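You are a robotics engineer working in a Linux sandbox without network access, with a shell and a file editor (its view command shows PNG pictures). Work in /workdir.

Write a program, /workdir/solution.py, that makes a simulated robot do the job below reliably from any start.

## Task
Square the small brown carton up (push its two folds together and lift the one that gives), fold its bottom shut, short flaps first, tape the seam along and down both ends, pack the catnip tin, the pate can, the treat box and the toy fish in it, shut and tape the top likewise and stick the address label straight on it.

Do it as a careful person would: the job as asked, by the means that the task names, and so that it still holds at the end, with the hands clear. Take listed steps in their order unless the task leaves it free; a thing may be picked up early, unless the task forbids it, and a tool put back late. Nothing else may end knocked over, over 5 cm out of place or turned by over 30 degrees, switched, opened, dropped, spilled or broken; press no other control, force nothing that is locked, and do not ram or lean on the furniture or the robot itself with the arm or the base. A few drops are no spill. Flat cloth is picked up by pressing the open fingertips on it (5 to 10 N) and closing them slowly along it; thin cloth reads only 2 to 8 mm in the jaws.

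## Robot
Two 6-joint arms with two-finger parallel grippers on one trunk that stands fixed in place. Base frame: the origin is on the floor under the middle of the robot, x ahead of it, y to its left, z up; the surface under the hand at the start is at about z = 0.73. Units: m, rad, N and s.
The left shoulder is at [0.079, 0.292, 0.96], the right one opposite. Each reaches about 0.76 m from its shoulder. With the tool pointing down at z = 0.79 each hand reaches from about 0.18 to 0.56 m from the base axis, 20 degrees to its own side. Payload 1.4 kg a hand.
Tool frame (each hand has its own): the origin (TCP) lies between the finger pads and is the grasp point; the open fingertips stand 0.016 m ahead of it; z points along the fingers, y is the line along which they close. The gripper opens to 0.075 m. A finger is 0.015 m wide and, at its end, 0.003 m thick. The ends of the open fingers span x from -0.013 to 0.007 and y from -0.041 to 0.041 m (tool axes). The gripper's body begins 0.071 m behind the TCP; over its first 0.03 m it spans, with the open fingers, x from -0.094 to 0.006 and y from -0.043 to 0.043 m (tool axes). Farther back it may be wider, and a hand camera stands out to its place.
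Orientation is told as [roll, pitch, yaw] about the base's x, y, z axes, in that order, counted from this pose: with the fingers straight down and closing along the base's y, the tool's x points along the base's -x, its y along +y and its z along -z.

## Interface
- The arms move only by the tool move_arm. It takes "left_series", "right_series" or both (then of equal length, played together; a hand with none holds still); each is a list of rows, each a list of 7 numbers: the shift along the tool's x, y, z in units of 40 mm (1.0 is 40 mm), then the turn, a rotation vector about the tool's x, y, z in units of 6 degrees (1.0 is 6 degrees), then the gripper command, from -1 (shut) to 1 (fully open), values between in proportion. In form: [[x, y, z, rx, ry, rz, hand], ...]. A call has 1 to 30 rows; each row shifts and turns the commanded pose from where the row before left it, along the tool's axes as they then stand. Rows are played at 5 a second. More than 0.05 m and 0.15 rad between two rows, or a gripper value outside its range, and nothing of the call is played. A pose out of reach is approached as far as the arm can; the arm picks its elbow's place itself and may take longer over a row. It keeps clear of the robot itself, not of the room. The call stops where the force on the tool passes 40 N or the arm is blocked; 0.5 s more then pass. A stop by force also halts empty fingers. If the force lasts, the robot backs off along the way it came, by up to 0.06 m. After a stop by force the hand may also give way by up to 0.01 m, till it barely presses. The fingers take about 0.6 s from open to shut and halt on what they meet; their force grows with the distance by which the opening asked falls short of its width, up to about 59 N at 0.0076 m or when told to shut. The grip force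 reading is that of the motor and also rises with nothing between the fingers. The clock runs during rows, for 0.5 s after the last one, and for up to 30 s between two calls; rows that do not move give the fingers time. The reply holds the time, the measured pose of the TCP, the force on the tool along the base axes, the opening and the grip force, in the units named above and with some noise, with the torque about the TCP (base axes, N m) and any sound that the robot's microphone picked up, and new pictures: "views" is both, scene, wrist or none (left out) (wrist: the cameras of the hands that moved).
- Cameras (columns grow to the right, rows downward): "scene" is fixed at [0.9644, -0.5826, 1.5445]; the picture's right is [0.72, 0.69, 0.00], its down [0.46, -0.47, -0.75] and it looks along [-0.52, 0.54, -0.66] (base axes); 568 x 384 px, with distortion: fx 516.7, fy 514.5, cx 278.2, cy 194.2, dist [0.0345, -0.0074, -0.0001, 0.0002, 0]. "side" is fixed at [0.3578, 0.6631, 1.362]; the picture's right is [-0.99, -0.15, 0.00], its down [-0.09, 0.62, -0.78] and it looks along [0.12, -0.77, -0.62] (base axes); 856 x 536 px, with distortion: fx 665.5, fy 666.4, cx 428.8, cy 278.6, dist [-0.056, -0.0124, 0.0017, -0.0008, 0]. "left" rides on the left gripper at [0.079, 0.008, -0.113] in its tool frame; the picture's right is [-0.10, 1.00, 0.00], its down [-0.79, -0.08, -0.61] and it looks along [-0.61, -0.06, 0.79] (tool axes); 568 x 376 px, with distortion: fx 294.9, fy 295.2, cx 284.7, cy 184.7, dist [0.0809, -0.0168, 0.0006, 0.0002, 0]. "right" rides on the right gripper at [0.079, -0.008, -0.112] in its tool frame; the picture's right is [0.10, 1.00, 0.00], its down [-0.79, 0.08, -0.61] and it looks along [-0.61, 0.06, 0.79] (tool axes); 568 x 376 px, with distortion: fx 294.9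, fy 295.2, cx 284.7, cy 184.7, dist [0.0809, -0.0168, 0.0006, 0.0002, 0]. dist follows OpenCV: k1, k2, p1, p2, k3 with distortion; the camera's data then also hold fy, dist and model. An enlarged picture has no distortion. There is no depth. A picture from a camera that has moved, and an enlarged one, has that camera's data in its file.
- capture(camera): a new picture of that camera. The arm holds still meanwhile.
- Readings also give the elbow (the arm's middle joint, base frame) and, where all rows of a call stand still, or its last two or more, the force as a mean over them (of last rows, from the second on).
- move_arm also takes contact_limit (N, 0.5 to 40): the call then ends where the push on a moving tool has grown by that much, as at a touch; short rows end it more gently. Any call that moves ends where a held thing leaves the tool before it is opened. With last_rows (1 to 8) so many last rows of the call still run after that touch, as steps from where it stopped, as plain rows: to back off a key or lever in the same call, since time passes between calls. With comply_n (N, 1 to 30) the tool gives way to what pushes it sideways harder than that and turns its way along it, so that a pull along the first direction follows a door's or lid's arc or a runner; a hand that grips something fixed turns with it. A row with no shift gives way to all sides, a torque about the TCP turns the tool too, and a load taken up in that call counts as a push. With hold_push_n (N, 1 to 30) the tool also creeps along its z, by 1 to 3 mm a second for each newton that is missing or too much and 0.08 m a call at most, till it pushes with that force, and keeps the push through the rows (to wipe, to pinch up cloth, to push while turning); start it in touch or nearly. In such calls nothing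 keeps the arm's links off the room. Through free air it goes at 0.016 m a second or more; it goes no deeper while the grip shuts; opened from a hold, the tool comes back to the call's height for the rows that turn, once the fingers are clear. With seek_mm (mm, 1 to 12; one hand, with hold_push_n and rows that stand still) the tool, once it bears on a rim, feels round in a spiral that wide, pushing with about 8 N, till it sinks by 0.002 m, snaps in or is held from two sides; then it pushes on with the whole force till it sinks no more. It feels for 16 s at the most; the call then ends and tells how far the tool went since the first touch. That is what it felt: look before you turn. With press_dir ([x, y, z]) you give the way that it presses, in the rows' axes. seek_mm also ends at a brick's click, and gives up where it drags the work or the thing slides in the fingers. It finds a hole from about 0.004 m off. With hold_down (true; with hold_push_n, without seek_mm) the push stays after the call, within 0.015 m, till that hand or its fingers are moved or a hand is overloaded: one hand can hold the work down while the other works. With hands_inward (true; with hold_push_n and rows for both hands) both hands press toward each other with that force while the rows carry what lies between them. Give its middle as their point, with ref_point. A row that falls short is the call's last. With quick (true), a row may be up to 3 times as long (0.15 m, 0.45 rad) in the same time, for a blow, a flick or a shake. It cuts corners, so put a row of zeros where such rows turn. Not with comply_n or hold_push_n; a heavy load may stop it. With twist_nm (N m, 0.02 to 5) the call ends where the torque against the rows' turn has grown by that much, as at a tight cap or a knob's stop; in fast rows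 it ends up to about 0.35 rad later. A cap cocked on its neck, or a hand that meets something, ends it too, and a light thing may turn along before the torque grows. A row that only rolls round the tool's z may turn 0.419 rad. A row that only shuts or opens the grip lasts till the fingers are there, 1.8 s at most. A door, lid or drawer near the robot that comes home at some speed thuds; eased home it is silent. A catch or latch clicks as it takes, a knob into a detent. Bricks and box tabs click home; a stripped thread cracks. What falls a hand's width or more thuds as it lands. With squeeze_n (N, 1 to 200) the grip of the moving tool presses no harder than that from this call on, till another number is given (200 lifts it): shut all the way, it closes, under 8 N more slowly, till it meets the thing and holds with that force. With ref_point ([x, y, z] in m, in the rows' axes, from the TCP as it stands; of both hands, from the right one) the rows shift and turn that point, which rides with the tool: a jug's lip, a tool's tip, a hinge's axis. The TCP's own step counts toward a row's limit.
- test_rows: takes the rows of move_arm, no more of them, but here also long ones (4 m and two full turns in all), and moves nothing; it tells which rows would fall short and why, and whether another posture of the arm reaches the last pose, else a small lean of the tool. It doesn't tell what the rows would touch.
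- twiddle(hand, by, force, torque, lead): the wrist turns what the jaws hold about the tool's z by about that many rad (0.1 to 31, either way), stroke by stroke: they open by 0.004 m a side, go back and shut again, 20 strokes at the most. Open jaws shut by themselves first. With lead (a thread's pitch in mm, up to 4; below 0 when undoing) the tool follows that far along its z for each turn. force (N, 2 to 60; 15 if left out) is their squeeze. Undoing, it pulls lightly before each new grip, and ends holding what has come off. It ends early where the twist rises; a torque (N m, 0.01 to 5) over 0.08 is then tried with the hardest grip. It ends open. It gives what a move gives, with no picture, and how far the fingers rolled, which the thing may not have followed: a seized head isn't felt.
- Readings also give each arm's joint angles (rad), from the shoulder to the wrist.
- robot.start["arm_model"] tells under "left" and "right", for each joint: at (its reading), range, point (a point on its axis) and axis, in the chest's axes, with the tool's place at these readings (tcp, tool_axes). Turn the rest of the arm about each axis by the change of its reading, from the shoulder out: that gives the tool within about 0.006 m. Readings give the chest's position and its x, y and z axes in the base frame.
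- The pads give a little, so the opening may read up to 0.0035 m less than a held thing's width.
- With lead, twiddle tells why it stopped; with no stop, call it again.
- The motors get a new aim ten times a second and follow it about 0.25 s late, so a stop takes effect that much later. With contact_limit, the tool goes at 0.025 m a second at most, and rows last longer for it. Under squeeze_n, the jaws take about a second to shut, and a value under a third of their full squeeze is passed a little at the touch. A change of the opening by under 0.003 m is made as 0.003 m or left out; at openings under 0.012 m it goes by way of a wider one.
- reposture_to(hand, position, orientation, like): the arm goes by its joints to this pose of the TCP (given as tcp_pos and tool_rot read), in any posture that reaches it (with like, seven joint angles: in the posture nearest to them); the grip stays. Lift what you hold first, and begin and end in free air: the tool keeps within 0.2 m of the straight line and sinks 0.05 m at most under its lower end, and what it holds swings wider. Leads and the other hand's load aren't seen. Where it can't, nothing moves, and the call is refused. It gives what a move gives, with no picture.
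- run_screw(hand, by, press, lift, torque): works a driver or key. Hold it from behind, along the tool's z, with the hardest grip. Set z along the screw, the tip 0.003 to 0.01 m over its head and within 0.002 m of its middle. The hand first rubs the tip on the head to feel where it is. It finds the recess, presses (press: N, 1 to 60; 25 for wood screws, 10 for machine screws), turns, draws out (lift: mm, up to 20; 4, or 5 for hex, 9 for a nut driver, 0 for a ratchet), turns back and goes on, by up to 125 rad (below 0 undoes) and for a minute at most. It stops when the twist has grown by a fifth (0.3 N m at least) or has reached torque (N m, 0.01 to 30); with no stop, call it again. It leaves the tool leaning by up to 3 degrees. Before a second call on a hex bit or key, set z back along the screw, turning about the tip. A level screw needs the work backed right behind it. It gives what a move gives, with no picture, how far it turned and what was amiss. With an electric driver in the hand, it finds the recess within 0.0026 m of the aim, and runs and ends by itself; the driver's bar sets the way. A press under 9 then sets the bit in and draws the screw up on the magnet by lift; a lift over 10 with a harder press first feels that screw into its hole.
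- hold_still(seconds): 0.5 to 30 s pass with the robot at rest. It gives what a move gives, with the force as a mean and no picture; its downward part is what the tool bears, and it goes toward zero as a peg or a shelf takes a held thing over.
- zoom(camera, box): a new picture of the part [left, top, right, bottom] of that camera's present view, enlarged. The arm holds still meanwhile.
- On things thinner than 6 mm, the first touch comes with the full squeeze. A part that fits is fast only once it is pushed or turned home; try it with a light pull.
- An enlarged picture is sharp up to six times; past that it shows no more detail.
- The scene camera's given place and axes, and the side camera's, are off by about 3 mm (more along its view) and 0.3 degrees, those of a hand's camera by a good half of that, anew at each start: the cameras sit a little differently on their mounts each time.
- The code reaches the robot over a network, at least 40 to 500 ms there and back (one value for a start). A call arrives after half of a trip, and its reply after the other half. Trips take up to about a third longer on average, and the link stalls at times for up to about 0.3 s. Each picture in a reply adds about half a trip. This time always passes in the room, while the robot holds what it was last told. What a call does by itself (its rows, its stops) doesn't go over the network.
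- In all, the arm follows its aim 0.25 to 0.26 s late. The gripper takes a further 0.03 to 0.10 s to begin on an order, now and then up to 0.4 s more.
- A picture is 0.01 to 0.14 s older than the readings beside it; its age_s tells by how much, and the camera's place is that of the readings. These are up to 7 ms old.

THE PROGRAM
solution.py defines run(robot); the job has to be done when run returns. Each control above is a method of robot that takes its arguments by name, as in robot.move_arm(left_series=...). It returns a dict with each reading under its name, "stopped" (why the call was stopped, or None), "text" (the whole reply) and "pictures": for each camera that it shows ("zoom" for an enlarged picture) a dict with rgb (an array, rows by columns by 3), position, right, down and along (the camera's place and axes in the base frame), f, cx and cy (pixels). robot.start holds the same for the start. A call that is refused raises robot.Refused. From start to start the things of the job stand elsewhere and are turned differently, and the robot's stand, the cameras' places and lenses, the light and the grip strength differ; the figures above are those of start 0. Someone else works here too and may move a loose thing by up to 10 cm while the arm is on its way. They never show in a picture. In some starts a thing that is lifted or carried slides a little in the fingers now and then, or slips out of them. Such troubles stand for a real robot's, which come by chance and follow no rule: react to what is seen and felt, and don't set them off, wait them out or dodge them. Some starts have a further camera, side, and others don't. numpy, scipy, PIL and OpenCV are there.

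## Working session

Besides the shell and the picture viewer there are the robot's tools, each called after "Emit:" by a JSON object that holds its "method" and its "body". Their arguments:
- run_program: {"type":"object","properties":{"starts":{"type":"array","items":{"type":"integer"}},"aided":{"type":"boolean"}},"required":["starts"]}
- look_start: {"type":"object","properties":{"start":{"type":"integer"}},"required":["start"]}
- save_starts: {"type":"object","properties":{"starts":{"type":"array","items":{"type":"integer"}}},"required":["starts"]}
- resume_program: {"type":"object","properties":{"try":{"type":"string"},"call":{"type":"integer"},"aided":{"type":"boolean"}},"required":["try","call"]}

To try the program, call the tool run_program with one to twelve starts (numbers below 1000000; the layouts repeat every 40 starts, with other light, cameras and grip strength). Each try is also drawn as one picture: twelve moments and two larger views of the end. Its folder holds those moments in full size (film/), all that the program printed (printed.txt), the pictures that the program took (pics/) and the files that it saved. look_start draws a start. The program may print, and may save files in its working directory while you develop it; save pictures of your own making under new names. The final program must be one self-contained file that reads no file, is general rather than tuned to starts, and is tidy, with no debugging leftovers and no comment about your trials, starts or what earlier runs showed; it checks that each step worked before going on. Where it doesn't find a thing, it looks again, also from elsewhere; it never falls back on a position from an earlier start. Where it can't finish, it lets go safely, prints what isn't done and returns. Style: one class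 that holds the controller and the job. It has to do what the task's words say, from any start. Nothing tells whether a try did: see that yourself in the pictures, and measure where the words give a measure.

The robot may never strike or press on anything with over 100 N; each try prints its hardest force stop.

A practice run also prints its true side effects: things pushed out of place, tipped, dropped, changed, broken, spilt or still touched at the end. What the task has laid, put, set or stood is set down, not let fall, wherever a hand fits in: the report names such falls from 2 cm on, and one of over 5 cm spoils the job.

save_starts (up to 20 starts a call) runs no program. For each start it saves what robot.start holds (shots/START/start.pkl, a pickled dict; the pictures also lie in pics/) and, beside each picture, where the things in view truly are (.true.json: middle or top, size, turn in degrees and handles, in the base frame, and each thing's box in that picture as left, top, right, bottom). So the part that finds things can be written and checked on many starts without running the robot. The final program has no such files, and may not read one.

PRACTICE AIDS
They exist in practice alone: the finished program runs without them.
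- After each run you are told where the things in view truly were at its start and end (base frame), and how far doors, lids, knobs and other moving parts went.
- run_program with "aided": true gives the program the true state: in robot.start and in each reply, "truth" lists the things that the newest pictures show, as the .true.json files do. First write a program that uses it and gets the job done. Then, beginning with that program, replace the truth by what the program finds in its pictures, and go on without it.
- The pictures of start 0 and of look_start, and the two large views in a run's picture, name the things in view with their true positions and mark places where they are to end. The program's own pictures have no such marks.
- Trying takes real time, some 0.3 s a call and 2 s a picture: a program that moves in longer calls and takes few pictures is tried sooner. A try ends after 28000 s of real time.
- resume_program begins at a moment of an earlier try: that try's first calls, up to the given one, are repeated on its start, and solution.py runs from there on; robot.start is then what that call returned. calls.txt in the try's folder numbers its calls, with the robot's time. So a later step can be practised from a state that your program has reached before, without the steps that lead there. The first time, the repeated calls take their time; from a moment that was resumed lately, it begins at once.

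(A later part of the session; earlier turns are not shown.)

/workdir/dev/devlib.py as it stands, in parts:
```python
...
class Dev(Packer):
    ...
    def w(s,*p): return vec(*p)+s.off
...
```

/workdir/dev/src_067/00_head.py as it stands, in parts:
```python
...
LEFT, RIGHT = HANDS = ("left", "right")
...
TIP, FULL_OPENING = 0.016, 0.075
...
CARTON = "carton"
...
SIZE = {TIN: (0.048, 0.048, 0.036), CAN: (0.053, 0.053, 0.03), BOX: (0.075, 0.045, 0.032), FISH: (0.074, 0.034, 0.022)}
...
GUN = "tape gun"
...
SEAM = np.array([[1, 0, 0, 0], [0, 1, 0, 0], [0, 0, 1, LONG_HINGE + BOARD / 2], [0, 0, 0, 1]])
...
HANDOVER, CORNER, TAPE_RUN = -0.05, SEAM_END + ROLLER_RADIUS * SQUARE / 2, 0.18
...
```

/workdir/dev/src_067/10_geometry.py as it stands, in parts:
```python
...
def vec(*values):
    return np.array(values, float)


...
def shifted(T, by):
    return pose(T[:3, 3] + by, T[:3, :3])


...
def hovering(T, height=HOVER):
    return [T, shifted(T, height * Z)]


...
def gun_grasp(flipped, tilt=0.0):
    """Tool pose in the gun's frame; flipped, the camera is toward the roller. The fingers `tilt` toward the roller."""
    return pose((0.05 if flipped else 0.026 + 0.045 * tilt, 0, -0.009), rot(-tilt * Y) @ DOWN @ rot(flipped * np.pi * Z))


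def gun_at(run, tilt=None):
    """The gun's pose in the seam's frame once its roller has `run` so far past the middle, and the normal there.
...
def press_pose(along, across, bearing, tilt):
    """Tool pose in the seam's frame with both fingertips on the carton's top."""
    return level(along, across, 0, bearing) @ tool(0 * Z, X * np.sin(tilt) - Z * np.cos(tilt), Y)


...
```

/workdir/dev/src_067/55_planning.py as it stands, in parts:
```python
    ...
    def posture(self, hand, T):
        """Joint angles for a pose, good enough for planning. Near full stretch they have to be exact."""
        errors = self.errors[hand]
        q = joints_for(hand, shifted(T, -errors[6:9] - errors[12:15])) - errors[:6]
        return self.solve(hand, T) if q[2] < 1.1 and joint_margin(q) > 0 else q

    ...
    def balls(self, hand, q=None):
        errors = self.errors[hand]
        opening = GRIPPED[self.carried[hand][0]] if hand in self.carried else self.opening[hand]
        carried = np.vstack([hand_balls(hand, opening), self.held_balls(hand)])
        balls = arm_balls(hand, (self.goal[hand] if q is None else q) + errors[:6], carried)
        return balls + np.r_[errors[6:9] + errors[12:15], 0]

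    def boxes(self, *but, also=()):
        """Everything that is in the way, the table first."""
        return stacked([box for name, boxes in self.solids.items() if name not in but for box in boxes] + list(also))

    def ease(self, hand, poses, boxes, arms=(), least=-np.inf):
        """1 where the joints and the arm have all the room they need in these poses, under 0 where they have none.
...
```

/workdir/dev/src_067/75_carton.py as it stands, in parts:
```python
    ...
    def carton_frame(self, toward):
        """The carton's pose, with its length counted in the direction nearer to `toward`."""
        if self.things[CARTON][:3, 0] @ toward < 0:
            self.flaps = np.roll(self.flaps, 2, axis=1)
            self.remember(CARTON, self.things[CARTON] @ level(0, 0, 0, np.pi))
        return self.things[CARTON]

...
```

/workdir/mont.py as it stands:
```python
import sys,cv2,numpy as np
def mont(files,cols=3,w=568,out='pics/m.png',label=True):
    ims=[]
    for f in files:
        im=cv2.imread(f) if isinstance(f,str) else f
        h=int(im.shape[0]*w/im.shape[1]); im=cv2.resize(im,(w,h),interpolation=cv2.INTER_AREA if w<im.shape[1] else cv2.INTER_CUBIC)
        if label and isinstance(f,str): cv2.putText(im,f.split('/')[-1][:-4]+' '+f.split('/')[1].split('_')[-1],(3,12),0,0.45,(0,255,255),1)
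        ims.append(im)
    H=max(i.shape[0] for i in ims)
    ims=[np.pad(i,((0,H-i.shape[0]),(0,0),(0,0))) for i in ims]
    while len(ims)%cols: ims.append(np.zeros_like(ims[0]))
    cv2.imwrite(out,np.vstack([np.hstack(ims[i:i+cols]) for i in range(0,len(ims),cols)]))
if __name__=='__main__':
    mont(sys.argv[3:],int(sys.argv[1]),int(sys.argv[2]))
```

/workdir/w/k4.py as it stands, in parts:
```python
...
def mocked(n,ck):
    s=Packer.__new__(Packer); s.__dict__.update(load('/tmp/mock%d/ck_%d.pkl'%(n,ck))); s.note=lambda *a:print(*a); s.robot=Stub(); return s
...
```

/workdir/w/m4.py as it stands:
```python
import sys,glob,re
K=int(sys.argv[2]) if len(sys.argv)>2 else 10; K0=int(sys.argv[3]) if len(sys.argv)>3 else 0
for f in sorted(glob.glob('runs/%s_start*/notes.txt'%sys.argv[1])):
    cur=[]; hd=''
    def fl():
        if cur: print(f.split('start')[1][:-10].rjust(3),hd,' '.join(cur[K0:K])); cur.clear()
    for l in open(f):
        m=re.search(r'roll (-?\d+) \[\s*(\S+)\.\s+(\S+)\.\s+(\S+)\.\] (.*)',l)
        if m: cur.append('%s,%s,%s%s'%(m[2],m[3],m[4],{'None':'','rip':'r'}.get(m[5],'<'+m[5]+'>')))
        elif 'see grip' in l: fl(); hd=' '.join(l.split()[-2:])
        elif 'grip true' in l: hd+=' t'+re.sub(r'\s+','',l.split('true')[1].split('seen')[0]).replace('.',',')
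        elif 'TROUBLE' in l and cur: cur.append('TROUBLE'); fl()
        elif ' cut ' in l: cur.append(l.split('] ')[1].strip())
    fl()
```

```bash
cd /workdir; python3 w/m4.py 067 11 | cut -c1-210
```

```text
111 0.51 2.5 -116,2,-55r -115,-4,-42r -116,-3,-28 -117,-0,-19r -110,-5,-0r -108,-3,8 -96,2,15 -89,7,6 -83,5,7 -71,1,7r -56,1,7r
111 0.46 3.7 -120,2,-55r -119,-3,-40r -119,-1,-28 -120,0,-18r -115,-5,-4 -107,-2,5r -94,4,10 -83,3,10 -74,2,11r -62,2,11r -47,1,11r
 12 0.49 0.6 -121,5,-60 -119,-4,-42r -120,-3,-28 -121,-3,-17r -110,-6,3 -107,-1,8 -97,1,18 -89,8,7 -81,3,8r -70,1,8 -54,0,8r
 12 0.49 0.0 -121,-2,-51r -122,-0,-37 -122,1,-27 -122,1,-18r -118,-4,-3 -110,-3,7 -98,3,14 -89,8,7 -82,3,8r -69,1,8 -52,-0,8r
 14 0.52 0.0 -123,2,-55r -122,1,-47 -121,-1,-33r -122,-1,-21r -121,-2,-10 -113,-4,5 -98,-0,15 -89,7,6 -79,3,7r -68,1,7 -51,1,7r
 14 0.51 0.6 -122,-4,-47r -122,0,-36 -121,2,-26r -121,3,-17 -100,-7,5 -108,1,8r -99,4,13 -89,10,5 -80,4,5r -69,1,6 -53,0,6r
 16 0.52 0.6 -127,-1,-55r -126,-1,-38r -126,-0,-28r -126,0,-18 -115,-4,-0 -106,1,6 -96,2,16 -86,8,4 -78,3,4r -65,1,4r -50,-0,4r
 16 0.53 1.9 -125,2,-53r -124,-3,-39<snap, rip, snap, rip> TROUBLE
 16 0.51 1.2 -126,0,-54r -125,-4,-37r -125,-2,-26r -124,-1,-16 -92,-4,7 -104,3,7 -94,2,16 -86,9,6 -78,4,7r -65,2,7r -50,0,7
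 17 0.48 0.6 -134,2,-53 -132,-2,-42 -132,-3,-29 -132,-3,-18 -131,-1,-9 -118,-5,9 -97,3,15 -87,8,5 -86,6,-0 -84,5,-0 -79,4,-0
 17 0.51 0.6 -119,3,-55 -118,-4,-39 -118,-4,-26 -118,-2,-15 -94,-6,8 -107,0,10 -98,1,19 -90,9,5 -81,5,6 -69,2,6 -52,2,6
 17 0.53 0.0 -120,-1,-51 -119,-0,-38 -118,0,-26 -118,0,-15 -98,-5,6 -107,1,9 -96,2,19 -89,8,5 -82,3,6 -69,1,6 -52,1,6
 17 0.52 0.0 -122,4,-56r -121,-6,-39 -122,-5,-26r -122,-2,-16 -97,-5,6r -105,0,9 -97,3,18 -88,10,5 -79,4,6r -68,-1,6 -50,-1,6r
 18 0.49 1.9 -127,4,-59r -126,-4,-44r -127,-3,-31 -127,-2,-19r -118,-4,0 -107,0,4 -96,1,13 -89,8,5 -82,4,6r -71,0,6r -54,-0,6r
 18 0.48 3.1 -123,4,-57r -122,-4,-42<snap, rip> TROUBLE
 18 0.46 1.2 -124,3,-52 -123,-2,-40r -123,-2,-29 -124,-2,-16r -97,-7,5 -107,-0,8 -96,4,13 -89,7,6 -82,2,7r -70,2,7 -54,1,7r
 19 0.51 0.6 -123,3,-55r -122,1,-46 -122,-0,-34 -122,-1,-21r -120,-3,-9 -112,-4,4 -97,1,11 -89,7,6 -80,3,6r -70,-1,6 -53,1,6r
 19 0.47 1.2 -121,3,-57r -120,-4,-39 -120,-4,-25r -121,-1,-15 -94,-8,7 -106,1,7 -96,4,12 -87,10,5 -80,4,6r -68,2,6 -52,2,6r
 19 0.46 1.2 -121,0,-50r -120,-2,-38 -120,-1,-26 -120,-0,-15r -120,0,-6 -115,-4,8 -99,2,14 -88,3,15 -77,0,15r -66,-1,15 -50,-0,15r
 19 0.52 0.6 -122,-2,-49r -122,-2,-37 -122,-0,-27 -122,1,-17r -116,-4,-0 -105,0,8 -96,3,14 -87,9,7 -80,3,8r -70,1,8 -52,0,8r
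  4 0.49 1.2 -133,1,-55 -132,2,-48 -131,3,-38 -131,3,-29 -130,3,-22 -129,3,-14 -121,-10,12 -117,-9,16 -116,-5,17 -113,-0,16 TROUBLE
  4 0.51 2.5 -126,1,-55 -126,-5,-41 -126,-5,-27 -126,-2,-16 -112,-5,3 -106,2,4 -97,5,11 -89,10,2 -87,8,0 -83,5,-1 -81,3,-1
  4 0.5 1.9 -124,-2,-51r -124,-1,-40 -124,-0,-29 -124,1,-19r -123,1,-12 -119,-3,5 -118,2,8 -90,0,15 -76,1,13r -63,1,13r -48,0,13r
  4 0.5 2.5 -121,2,-55r -121,-2,-45r -120,-1,-31 -120,-1,-22r -120,-1,-13 -117,-5,5 -103,1,11 -88,1,12 -79,-1,12r -67,-0,12 -51,1,13r
  5 0.47 0.6 -121,3,-57r -120,-2,-45r -121,-3,-31 -121,-3,-19r -118,-4,-5 -107,-1,5 -95,1,15 -87,6,6r -78,3,7r -67,1,7 -51,0,7r
  5 0.53 0.6 -122,2,-54r -121,-3,-40r -122,-4,-27 -122,-2,-15r -99,-7,7r -105,2,8 -95,4,14 -87,8,7 -78,4,8r -66,2,8 -49,1,8r
  9 0.44 8.7 -120,6,-63 -119,-3,-48r -119,-1,-41 -120,-0,-28 -119,-0,-19r -117,-4,-3 -96,-2,12 -84,2,9 -75,-1,9 -62,-0,9r -47,-1,9r
 95 0.47 0.6 -121,1,-53r -121,0,-44r -121,-0,-32 -121,-1,-20r -112,-6,3 -105,-2,6 -94,1,18 -85,8,7 -77,3,8r -65,2,8r -48,1,8r
 95 0.52 0.6 -120,3,-55r -120,-4,-39r -120,-3,-27 -120,-1,-17r -117,-4,-4 -113,1,4 -96,5,8 -85,6,7 -75,0,8r -63,-0,8r -46,0,8r
```

```bash
cd /workdir; python3 w/m4.py 067 30 14 | cut -c1-210 | grep -v '[0-9] $'
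```

```text
111 0.51 2.5 62,-2,7r 84,-2,7 95,-1,8r 105,-1,8 120,-1,7 125,-0,-4 123,2,-11 123,1,-25r 123,1,-39 123,0,-49r cut 0.67 snap
111 0.46 3.7 58,1,11r 77,0,11r 90,0,11r 102,-2,12 117,-2,9 121,1,-4 118,1,-12r 118,-0,-25r 118,-1,-36 118,-1,-48r cut 0.59 snap
 12 0.49 0.6 62,-1,8r 81,-2,8r 94,-2,8r 113,0,1 119,-3,8 123,2,-6 118,2,-10 118,2,-24r 119,2,-39 119,0,-50r cut 0.67 snap TROUBLE
 12 0.49 0.0 62,-1,8r 82,-2,8r 98,-1,8r 113,0,0 120,-2,9 122,1,-7 118,2,-14r 118,0,-26r 119,0,-40 118,-1,-49r cut 0.67 snap
 14 0.52 0.0 64,-2,8r 82,-1,8r 98,-0,8r 113,0,1 119,-2,8 122,1,-8 118,1,-12 118,0,-25r 118,-0,-39 118,-0,-51r cut 0.67 snap TROUBLE
 14 0.51 0.6 63,-2,6r 85,-2,6r 100,-3,7r 114,1,-2 118,-2,9 121,2,-6 117,2,-11 118,1,-23r 118,1,-39 118,0,-50r cut 0.59 snap
 16 0.52 0.6 70,-2,5r 89,-3,5r 112,2,-14 117,-1,-10 121,-2,8 124,0,-6 112,4,-17 114,3,-25 114,1,-39 114,-1,-49r cut 0.67 snap
 16 0.51 1.2 70,-2,7r 89,-2,7r 102,-1,7r 117,1,-9 121,-0,9 123,3,-9 118,4,-16 119,3,-25r 120,1,-44 120,-1,-56r cut 0.67 snap
 17 0.52 0.0 68,-2,6r 88,-2,6 101,-1,7 117,-0,-3 120,-1,11 124,2,-3 116,3,-4 119,2,-20 118,-1,-36<snap, rip> TROUBLE
 18 0.49 1.9 65,-2,7r 84,-2,7r 99,-0,7 116,-0,-8 122,-2,6 124,1,-9 112,5,-11 113,4,-26 113,-0,-37r 114,-1,-49r cut 0.51 snap
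 18 0.46 1.2 63,-2,7r 83,-2,7r 98,-1,8r 113,2,-2 122,-3,9 123,1,-9 116,3,-14 117,2,-25r 117,2,-40 117,1,-51r cut 0.59 snap
 19 0.51 0.6 64,-0,7r 83,-1,7r 97,-2,7r 114,-0,-2 118,-2,9 122,2,-7 117,3,-11 116,3,-23r 117,2,-39r 117,-0,-48r cut 0.67 snap TROUBLE
 19 0.47 1.2 66,-2,6r 86,-2,6r 100,-2,6 115,1,-3 121,-3,9 122,2,-7 118,2,-14 119,2,-26<snap, rip> TROUBLE
 19 0.46 1.2 65,0,14r 82,0,14r 97,1,13r 108,-0,13 117,0,10 125,1,-1 124,-0,-14 125,-0,-26r 125,-0,-40r 125,1,-51<snap, rip> TROUBLE
 19 0.52 0.6 66,-3,8r 85,-2,8r 100,-1,9r 114,1,1 121,-1,9 123,1,-5 120,2,-13 120,1,-26r 120,1,-38 121,1,-51r cut 0.67 snap
  4 0.5 1.9 62,-0,12r 80,1,12r 108,0,-11 114,-0,-6 118,-2,7 121,2,-7 109,5,-12 102,4,-23 103,1,-37 103,-1,-47 TROUBLE
  4 0.5 2.5 63,-1,12r 81,-1,12r 106,2,-13 112,1,-8 120,-1,7 119,2,-6 109,5,-12 106,3,-23 106,-1,-39 106,-1,-48 cut 0.43 snap TROUBLE
  5 0.47 0.6 65,-2,7r 85,-2,7r 99,-1,7r 116,0,-2 121,0,8 124,1,-9 119,1,-12 120,0,-25r 120,0,-39 120,0,-51r cut 0.67 snap
  5 0.53 0.6 68,-2,8r 86,-2,8r 102,-2,8r 116,1,-4 123,-1,8 124,2,-7 119,2,-16 120,2,-25r 121,1,-39 121,1,-50r cut 0.67 snap
  9 0.44 8.7 66,-1,9r 86,-1,9r 99,-1,9r 119,0,-11 127,-2,5 129,-0,-10 120,3,-15 120,2,-26r 120,1,-39 121,1,-50r cut 0.67 snap TROUBLE
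 95 0.47 0.6 66,-2,8r 87,-1,8r 99,-1,8r 115,-0,-1 121,-1,10 124,2,-4 118,3,-11 119,3,-24r 119,1,-38 119,-0,-49r cut 0.67 snap
 95 0.52 0.6 64,-2,8r 86,-2,8r 97,-1,8r 102,0,8 117,-2,9 123,2,-4 119,3,-13 120,2,-24r 120,1,-41 120,1,-53r cut 0.67 snap
```

```bash
cd /workdir; ls runs/067_start17/*trouble* runs/067_start4/*trouble*; python3 mont.py 3 600 runs/067_start17/*trouble* $(ls runs/067_start4/*trouble* | head -2); grep -h "hold right" runs/067_start17/notes.txt runs/067_start4/notes.txt runs/067_start5/notes.txt runs/067_start111/notes.txt| cut -c1-140; python3 w/m4.py 065 30 21 | cut -c1-110
```

```text
runs/067_start17/s0051_trouble_side.jpg
runs/067_start17/s0292_trouble_side.jpg
runs/067_start17/s0345_trouble_side.jpg
runs/067_start17/s0400_trouble_side.jpg
runs/067_start17/s0470_trouble_side.jpg
runs/067_start4/s0332_trouble_side.jpg
runs/067_start4/s0393_trouble_side.jpg
runs/067_start4/s0464_trouble_side.jpg
runs/067_start4/s0736_trouble_side.jpg
[276 611s] hold right tip [0.462 0.057 0.91 ] err mm [11.9 -6.1 -1.4] deg [-2.  -2.3 -2.1] F [-4.4, -0.4, 14.2] open 0.0747
[329 726s] hold right tip [0.46  0.092 0.913] err mm [11.1  4.3  1.6] deg [-0.1 -4.3 -0.1] F [-2.1, 0.5, 10.8] open 0.0747
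[385 846s] hold right tip [0.463 0.081 0.912] err mm [10.8  2.8  1.3] deg [-0.1 -4.5 -0.2] F [-1.5, 1.6, 12.7] open 0.0751
[440 965s] hold right tip [0.447 0.087 0.915] err mm [-0.6  1.2  3.9] deg [ 0.2 -0.1 -0.1] F [-2.4, 0.0, 15.0] open 0.0751
[317 687s] hold right tip [0.468 0.045 0.911] err mm [12.6 -3.1 -0.4] deg [-1.  -3.3 -1. ] F [-3.8, -1.6, 13.3] open 0.0749
[377 816s] hold right tip [0.468 0.07  0.911] err mm [12.7 12.4 -0.6] deg [ 0.8 -3.8 -0.6] F [-0.6, 4.2, 12.0] open 0.0746
[435 944s] hold right tip [0.45  0.09  0.918] err mm [12.5  7.4  6.8] deg [ 1.4 -2.7 -1.6] F [-0.7, 1.6, 14.1] open 0.0746
[494 1063s] hold right tip [0.433 0.075 0.917] err mm [13.9  2.4  6. ] deg [ 0.8 -1.8 -1.8] F [-1.2, -0.1, 13.5] open 0.0744
[279 639s] hold right tip [0.461 0.062 0.915] err mm [-2.3  2.6  3.8] deg [0.4 0.2 0.5] F [-2.4, -0.5, 14.7] open 0.075
[622 1480s] hold right tip [0.46  0.075 0.841] err mm [-2.3  2.1  3.7] deg [0.1 0.2 0.4] F [-1.8, -1.0, 14.8] open 0.075
[311 793s] hold right tip [0.454 0.109 0.917] err mm [8.9 3.8 5.4] deg [ 0.8 -1.4 -1.2] F [-1.5, -1.8, 13.9] open 0.075
[704 1824s] hold right tip [0.442 0.102 0.844] err mm [16.9  5.3  6.9] deg [ 0.7 -3.1 -1.8] F [0.2, 0.7, 14.7] open 0.0748
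 11 0.51 0.0 t0,2[-3,1,0,] 118,2,-50r cut 0.59 snap TROUBLE
 11 0.45 0.6 t0,1[-2,1,1,] 121,-0,-52r cut 0.67 snap
 25 0.48 3.1 t2,7[-0,2,2,] 126,-1,-51r cut 0.67 snap TROUBLE
 25 0.49 1.9 t0,4[-2,2,-0,] 
 25 0.48 1.2 t0,4[-2,1,0,] 123,-0,-49r cut 0.67 snap
 29 0.45 0.6 t0,1[-1,1,0,] 119,-0,-51r cut 0.67 snap TROUBLE
 29 0.46 3.7 t0,0[-3,1,1,] 
 29 0.46 1.2 t1,0[-2,0,1,] 119,0,-52r cut 0.67 snap
 33 0.45 1.9 t0,1[-4,1,-1,] 118,-0,-48r cut 0.67 snap
 33 0.5 1.2 t0,3[-1,2,0,] 119,1,-49r cut 0.67 snap
 35 0.48 1.2 t0,5[-3,0,1,] 120,0,-49r cut 0.67 snap
 35 0.45 0.0 t-0,4[-1,0,0,] 121,-1,-51r cut 0.67 snap
 41 0.45 1.2 t0,4[-2,2,0,] 118,1,-47r cut 0.67 snap TROUBLE
 42 0.5 1.9 t0,1[-4,2,-0,] 
 42 0.48 1.2 t0,2[-4,1,-1,] 
 42 0.47 1.9 t0,4[-5,2,0,] 117,1,-50r cut 0.67 snap
 42 0.54 0.0 t0,6[-3,2,0,] 120,0,-51r cut 0.67 snap
 43 0.44 0.6 t-0,0[-2,1,1,] 119,1,-50r cut 0.67 snap
 43 0.46 3.7 t-0,1[-4,0,0,] 121,-0,-51r cut 0.67 snap
 47 0.43 0.0 t0,1[-1,-0,-1,] 119,1,-51r cut 0.67 snap
 47 0.44 1.2 t0,6[-4,0,-0,] 118,-1,-53r cut 0.67 snap
 50 0.45 0.0 t0,6[-5,-1,3,] 118,-0,-51r cut 0.67 snap
 50 0.52 1.9 t0,6[-6,-1,3,] 120,-0,-50r cut 0.67 snap
```

View /workdir/pics/m.png

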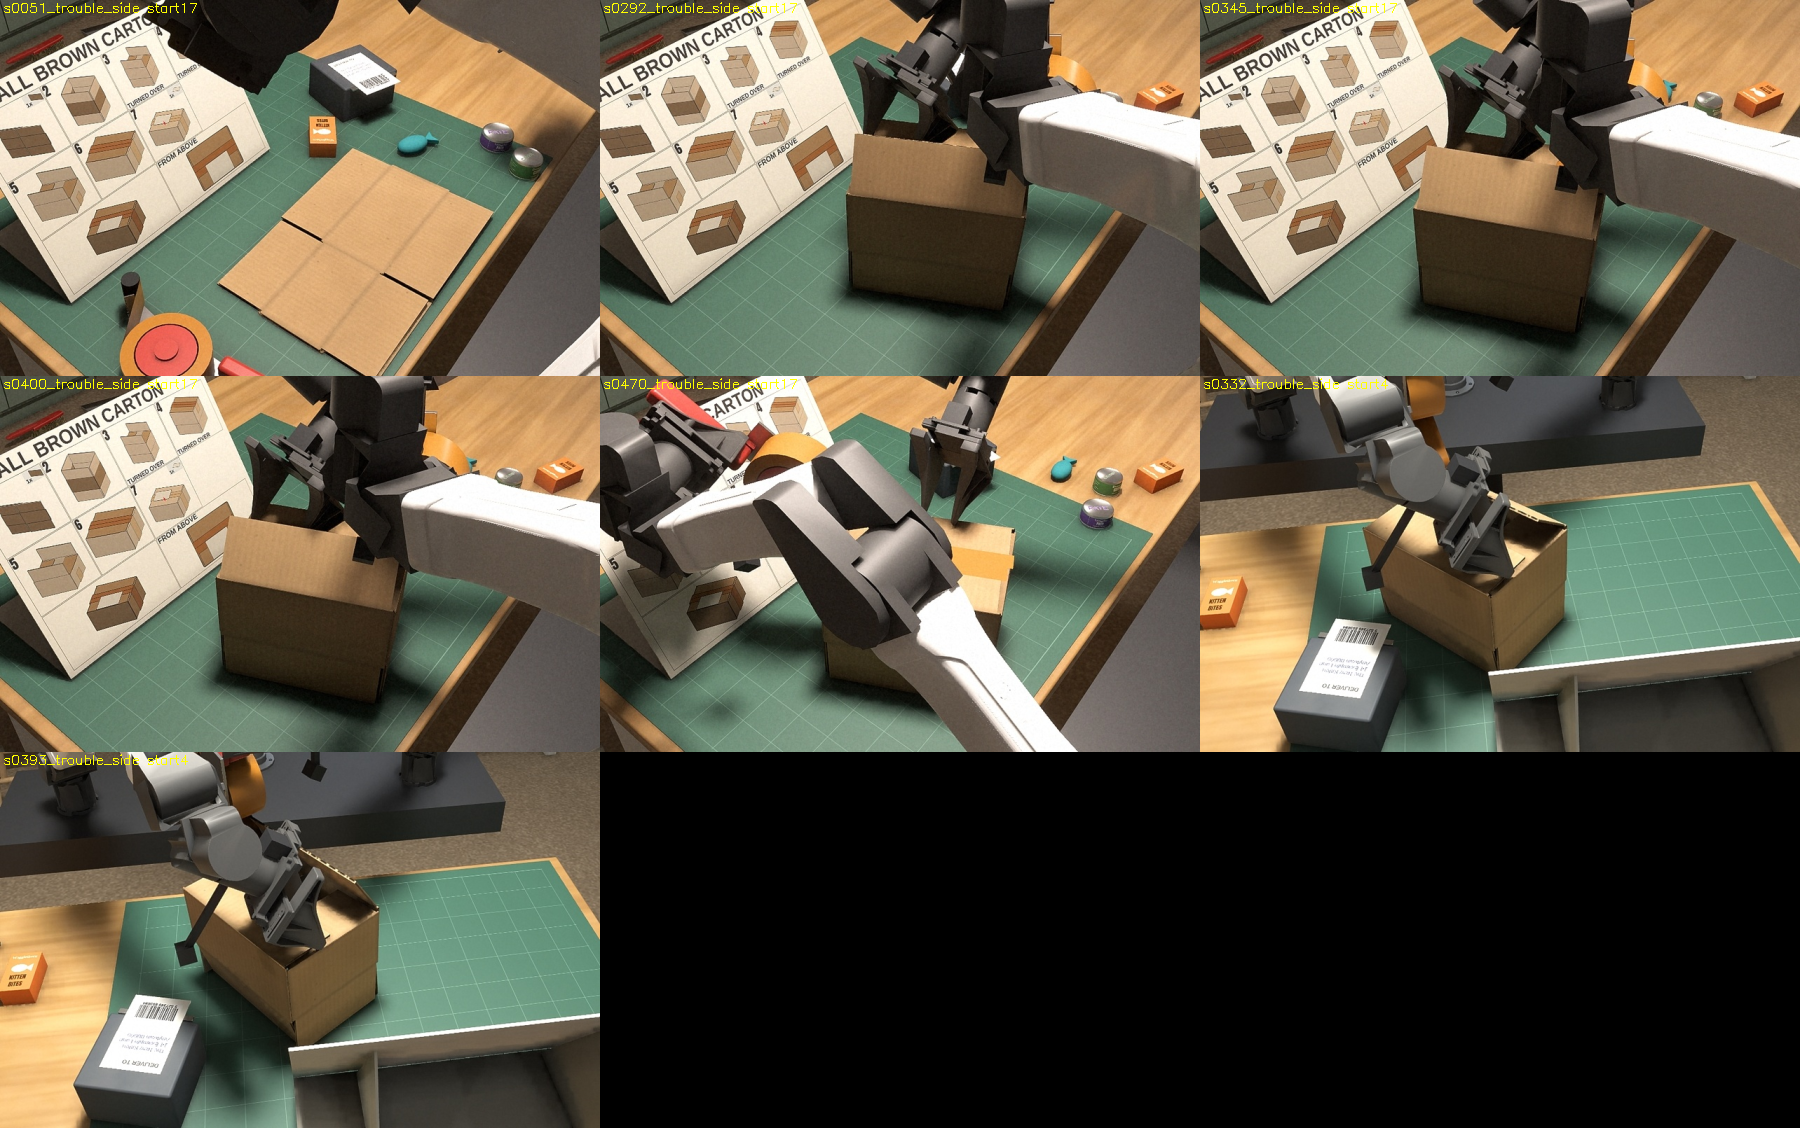

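```bash
cd /workdir; ls runs/067_start111/*done*; python3 mont.py 3 600 runs/067_start111/*done* runs/067_start4/s0464* runs/067_start4/s0736*; for n in 17 4 111 19 5; do grep -B3 "hold right" runs/067_start$n/notes.txt | grep -E "pick|hold" | sed -E 's/ [0-9]+s\]/]/; s/tip \[[^]]*\]//; s/F .*//; s/ +/ /g' | paste - - - | cut -c1-200;  grep -B12 "hold right" runs/067_start$n/notes.txt | grep "see carton"| cut -c1-100; done
```

```text
runs/067_start111/s0941_done_scene.jpg
runs/067_start111/s0942_done_side.jpg
[272] pick tape 0.82 [0.06, 0, 1.1, 0.95] [0, -0.06, 1.3, 0.95]	[272] pick right 1 [0.06, 0, 0.8, 0.95]	[276] hold right err mm [11.9 -6.1 -1.4] deg [-2. -2.3 -2.1] 
[325] pick tape 0.82 [0.06, 0, 1.1, 0.95] [0, -0.06, 1.3, 0.95]	[325] pick right 1 [0.06, 0, 0.8, 0.95]	[329] hold right err mm [11.1 4.3 1.6] deg [-0.1 -4.3 -0.1] 
[381] pick tape 0.82 [0.06, 0, 1.1, 0.95] [0, -0.06, 1.3, 0.95]	[381] pick right 1 [0.06, 0, 0.8, 0.95]	[385] hold right err mm [10.8 2.8 1.3] deg [-0.1 -4.5 -0.2] 
[436] pick tape 0.82 [0.06, 0, 1.1, 0.95] [0, -0.06, 1.3, 0.95]	[436] pick right 1 [0.06, 0, 0.8, 0.95]	[440] hold right err mm [-0.6 1.2 3.9] deg [ 0.2 -0.1 -0.1] 
[259 564s] see carton 0.69 [0.399 0.042 0.859] yaw 23 up 1 shear 90 [ 54. 101.  47.  95.]
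[302 656s] see carton 0.67 [0.386 0.041 0.859] yaw -7 up 1 shear 90 [ 54. 101.  41.  95.]
[314 683s] see carton 0.74 [0.398 0.066 0.859] yaw 23 up 1 shear 90 [ 46. 100.  41.  94.]
[357 775s] see carton 0.7 [0.384 0.082 0.859] yaw 2 up 1 shear 90 [ 55. 100.  33.  94.]
[369 800s] see carton 0.73 [0.401 0.058 0.859] yaw 21 up 1 shear 90 [ 47. 100.  42.  94.]
[412 893s] see carton 0.69 [0.381 0.073 0.859] yaw 0 up 1 shear 90 [55. 97. 33. 93.]
[424 920s] see carton 0.75 [0.398 0.063 0.859] yaw 24 up 1 shear 90 [47. 97. 46. 93.]
[313] pick tape 0.81 [0.06, 0, 1.22, 0.95] [0, -0.06, 1.3, 0.95]	[313] pick right 1 [0.06, 0, 0.8, 0.95]	[317] hold right err mm [12.6 -3.1 -0.4] deg [-1. -3.3 -1. ] 
[373] pick tape 0.81 [0.06, 0, 1.22, 0.95] [0, -0.06, 1.3, 0.95]	[373] pick right 1 [0.06, 0, 0.8, 0.95]	[377] hold right err mm [12.7 12.4 -0.6] deg [ 0.8 -3.8 -0.6] 
[431] pick tape 1 [0.06, 0, 1.22, 0.95] [0, -0.06, 1.3, 0.95]	[431] pick right 1 [0.06, 0, 0.8, 0.95]	[435] hold right err mm [12.5 7.4 6.8] deg [ 1.4 -2.7 -1.6] 
[490] pick tape 1 [0.06, 0, 1.22, 0.95] [0, -0.06, 1.3, 0.95]	[490] pick right 1 [0.06, 0, 0.8, 0.95]	[494] hold right err mm [13.9 2.4 6. ] deg [ 0.8 -1.8 -1.8] 
[282 602s] see carton 0.73 [0.438 0.014 0.859] yaw 36 up 1 shear 90 [53. 97. 46. 97.]
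[298 639s] see carton 0.67 [0.407 0.022 0.859] yaw 29 up 1 shear 90 [49. 96. 41. 95.]
[346 734s] see carton 0.71 [ 0.424 -0.013  0.859] yaw 42 up 1 shear 90 [54. 96. 46. 95.]
[361 770s] see carton 0.69 [0.408 0.03  0.859] yaw 30 up 1 shear 90 [50. 97. 42. 97.]
[407 870s] see carton 0.73 [0.405 0.017 0.859] yaw 11 up 1 shear 90 [54. 97. 36. 96.]
[419 894s] see carton 0.72 [0.39  0.054 0.859] yaw 31 up 1 shear 90 [49. 97. 45. 96.]
[477 1012s] see carton 0.69 [0.373 0.045 0.859] yaw 30 up 1 shear 90 [90. 97. 90. 96.]
[479 1015s] see carton 0.71 [0.371 0.045 0.859] yaw 30 up 1 shear 90 [83. 97. 87. 96.]
[307] pick tape 0.82 [0.06, 0, 1.1, 0.95] [0, -0.06, 1.3, 0.95]	[307] pick right 1 [0.06, 0, 0.8, 0.95]	[311] hold right err mm [8.9 3.8 5.4] deg [ 0.8 -1.4 -1.2] 
[700] pick tape 0.48 [0.06, 0, 1.22, 0.95] [0, -0.06, 1.3, 0.95]	[700] pick right 1 [0.06, 0, 0.8, 0.95]	[704] hold right err mm [16.9 5.3 6.9] deg [ 0.7 -3.1 -1.8] 
[292 736s] see carton 0.66 [0.395 0.083 0.859] yaw 24 up 1 shear 90 [52. 93. 53. 93.]
[685 1767s] see carton 0.7 [0.38  0.066 0.784] yaw 33 up 1 shear 90 [55. 96. 47. 94.]
[287] pick tape 0.82 [0.06, 0, 1.1, 0.95] [0, -0.06, 1.3, 0.95]	[287] pick right 1 [0.06, 0, 0.8, 0.95]	[291] hold right err mm [ 2.5 -0. 3.7] deg [ 0.3 -0.3 -0.6] 
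[650] pick tape 0.82 [0.06, 0, 1.1, 0.95] [0, -0.06, 1.3, 0.95]	[650] pick right 1 [0.06, 0, 0.8, 0.95]	[654] hold right err mm [ 2.6 -1.2 3.7] deg [ 0.3 -0.3 -0.3] 
[708] pick tape 0.82 [0.06, 0, 1.1, 0.95] [0, -0.06, 1.3, 0.95]	[708] pick right 1 [0.06, 0, 0.8, 0.95]	[712] hold right err mm [ 3.9 -1.2 3.7] deg [ 0.1 -0.3 -0.2] 
[774] pick tape 0.82 [0.06, 0, 1.1, 0.95] [0, -0.06, 1.3, 0.95]	[774] pick right 1 [0.06, 0, 0.8, 0.95]	[778] hold right err mm [ 3.2 -1.7 3.7] deg [ 0.3 -0.3 0.1] 
[272 602s] see carton 0.73 [0.397 0.041 0.859] yaw 24 up 1 shear 90 [53. 95. 47. 96.]
[635 1446s] see carton 0.71 [0.405 0.046 0.784] yaw 25 up 1 shear 90 [53. 96. 52. 96.]
[693 1562s] see carton 0.74 [0.406 0.047 0.784] yaw 24 up 1 shear 90 [90. 96. 90. 96.]
[695 1564s] see carton 0.7 [0.406 0.047 0.784] yaw 24 up 1 shear 90 [64. 95. 99. 95.]
[753 1676s] see carton 0.73 [0.407 0.048 0.784] yaw 23 up 1 shear 90 [90. 95. 90. 95.]
[755 1678s] see carton 0.7 [0.407 0.048 0.784] yaw 23 up 1 shear 90 [64. 95. 99. 95.]
[761 1694s] see carton 0.7 [0.407 0.047 0.784] yaw 23 up 1 shear 90 [64. 95. 99. 95.]
[275] pick tape 0.82 [0.06, 0, 1.1, 0.95] [0, -0.06, 1.3, 0.95]	[275] pick right 1 [0.06, 0, 0.8, 0.95]	[279] hold right err mm [-2.3 2.6 3.8] deg [0.4 0.2 0.5] 
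[618] pick tape 0.82 [0.06, 0, 1.1, 0.95] [0, -0.06, 1.3, 0.95]	[618] pick right 1 [0.06, 0, 0.8, 0.95]	[622] hold right err mm [-2.3 2.1 3.7] deg [0.1 0.2 0.4] 
[262 592s] see carton 0.75 [0.413 0.038 0.859] yaw 23 up 1 shear 90 [53. 97. 47. 96.]
[604 1435s] see carton 0.72 [0.413 0.049 0.784] yaw 26 up 1 shear 90 [50. 97. 52. 94.]
```

View /workdir/pics/m.png

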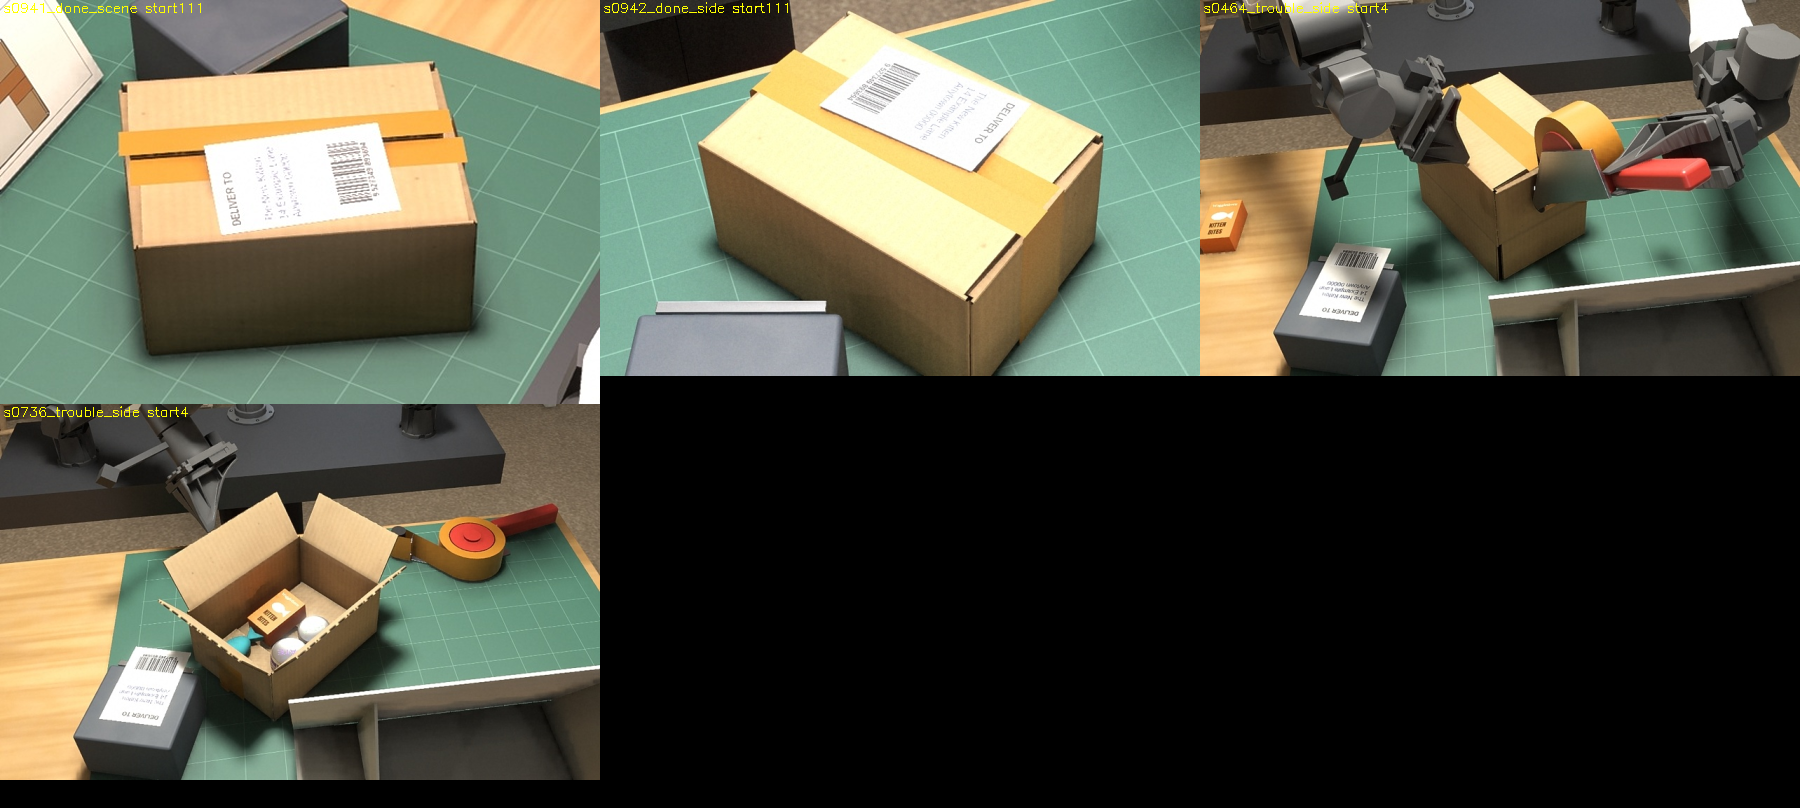

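```bash
cd /workdir
cat > w/n3.py <<'EOF'
from w.k4 import *
import re
V=[]
for f in sorted(glob.glob('runs/06[457]_start*/notes.txt')):
    for l in open(f):
        if 'hold right' in l:
            e,d=[np.array(x.split(),float) for x in re.findall(r'(?:mm|deg) \[([^]]*)\]',l)]; V.append((round(d[1],1),round(e[2],1)))
print(' '.join('%.1f/%.1f'%v for v in sorted(V)))
for n,ck in ((4,7),(4,12),(5,7),(5,12),(31,7),(31,12),(15,7),(15,12)):
    s=mocked(n,ck); seam=s.carton_frame(X)@SEAM; s.carried[LEFT]=GUN,gun_grasp(True); s.opening[RIGHT]=FULL_OPENING; boxes=s.boxes(CARTON,GUN,*SIZE); o=[]
    for off in ((-0.035,0.07,0.07),(-0.035,0.11,0.07)):
        W=seam@shifted(gun_at(-CORNER)[0],vec(*off))@gun_grasp(True); arm=[s.balls(LEFT,s.posture(LEFT,W))]
        o.append('%.1f: '%s.ease(LEFT,[W],boxes)+' '.join('/'.join('%.1f'%s.ease(RIGHT,hovering(seam@press_pose(.055,0,b,t),.07),boxes,arm) for t in (.6,.8,.95)) for b in (.3,.5,.65)))
    print(n,ck,' | '.join(o))
EOF
./r w/n3.py
```

```text
-4.5/1.3 -4.3/1.6 -3.8/-0.6 -3.3/-0.4 -3.1/6.9 -2.7/6.8 -2.3/-1.4 -1.8/6.0 -1.4/5.4 -0.5/4.7 -0.5/4.9 -0.5/5.7 -0.4/4.9 -0.4/5.7 -0.3/3.1 -0.3/3.6 -0.3/3.7 -0.3/3.7 -0.3/3.7 -0.3/3.7 -0.3/4.1 -0.3/4.2 -0.3/4.3 -0.3/4.6 -0.3/4.7 -0.3/4.7 -0.3/5.3 -0.3/5.4 -0.3/5.6 -0.3/5.8 -0.2/3.8 -0.2/3.8 -0.2/4.2 -0.2/4.3 -0.2/4.3 -0.2/4.4 -0.2/4.7 -0.2/5.4 -0.1/2.0 -0.1/2.3 -0.1/3.0 -0.1/3.7 -0.1/3.9 -0.1/4.4 -0.1/4.4 -0.1/4.6 -0.1/5.5 0.0/4.9 -0.0/5.1 0.0/5.3 0.1/3.9 0.1/3.9 0.1/4.0 0.1/4.0 0.1/4.0 0.1/4.1 0.1/4.4 0.2/3.7 0.2/3.8 0.2/4.1 0.2/4.1 0.2/4.2 0.2/4.2 0.2/4.3 0.2/4.5 0.3/3.8 0.3/4.1
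4 7 1.0: 1.0/1.0/1.0 1.0/1.0/1.0 1.0/1.0/1.0 | 0.9: 1.0/1.0/1.0 1.0/1.0/1.0 1.0/1.0/1.0
4 12 1.0: 1.0/1.0/1.0 1.0/1.0/1.0 1.0/1.0/1.0 | 1.0: 1.0/1.0/1.0 1.0/1.0/1.0 1.0/1.0/1.0
5 7 0.8: 1.0/1.0/1.0 1.0/1.0/1.0 1.0/1.0/1.0 | 0.9: 1.0/1.0/1.0 1.0/1.0/1.0 1.0/1.0/1.0
5 12 0.5: 1.0/1.0/1.0 1.0/1.0/1.0 1.0/1.0/1.0 | 0.7: 1.0/1.0/1.0 1.0/1.0/1.0 1.0/1.0/1.0
31 7 0.7: -1.7/1.0/1.0 -1.7/1.0/1.0 -2.2/1.0/1.0 | 1.0: -1.7/1.0/1.0 -1.7/1.0/1.0 -2.2/1.0/1.0
31 12 0.8: 1.0/1.0/1.0 1.0/1.0/1.0 1.0/1.0/1.0 | 0.9: 1.0/1.0/1.0 1.0/1.0/1.0 1.0/1.0/1.0
15 7 0.6: 1.0/1.0/1.0 1.0/1.0/1.0 1.0/1.0/1.0 | 1.0: 1.0/1.0/1.0 1.0/1.0/1.0 1.0/1.0/1.0
15 12 1.0: 0.8/0.9/0.8 1.0/1.0/1.0 1.0/1.0/1.0 | 0.7: 1.0/1.0/1.0 1.0/1.0/1.0 1.0/1.0/1.0
```

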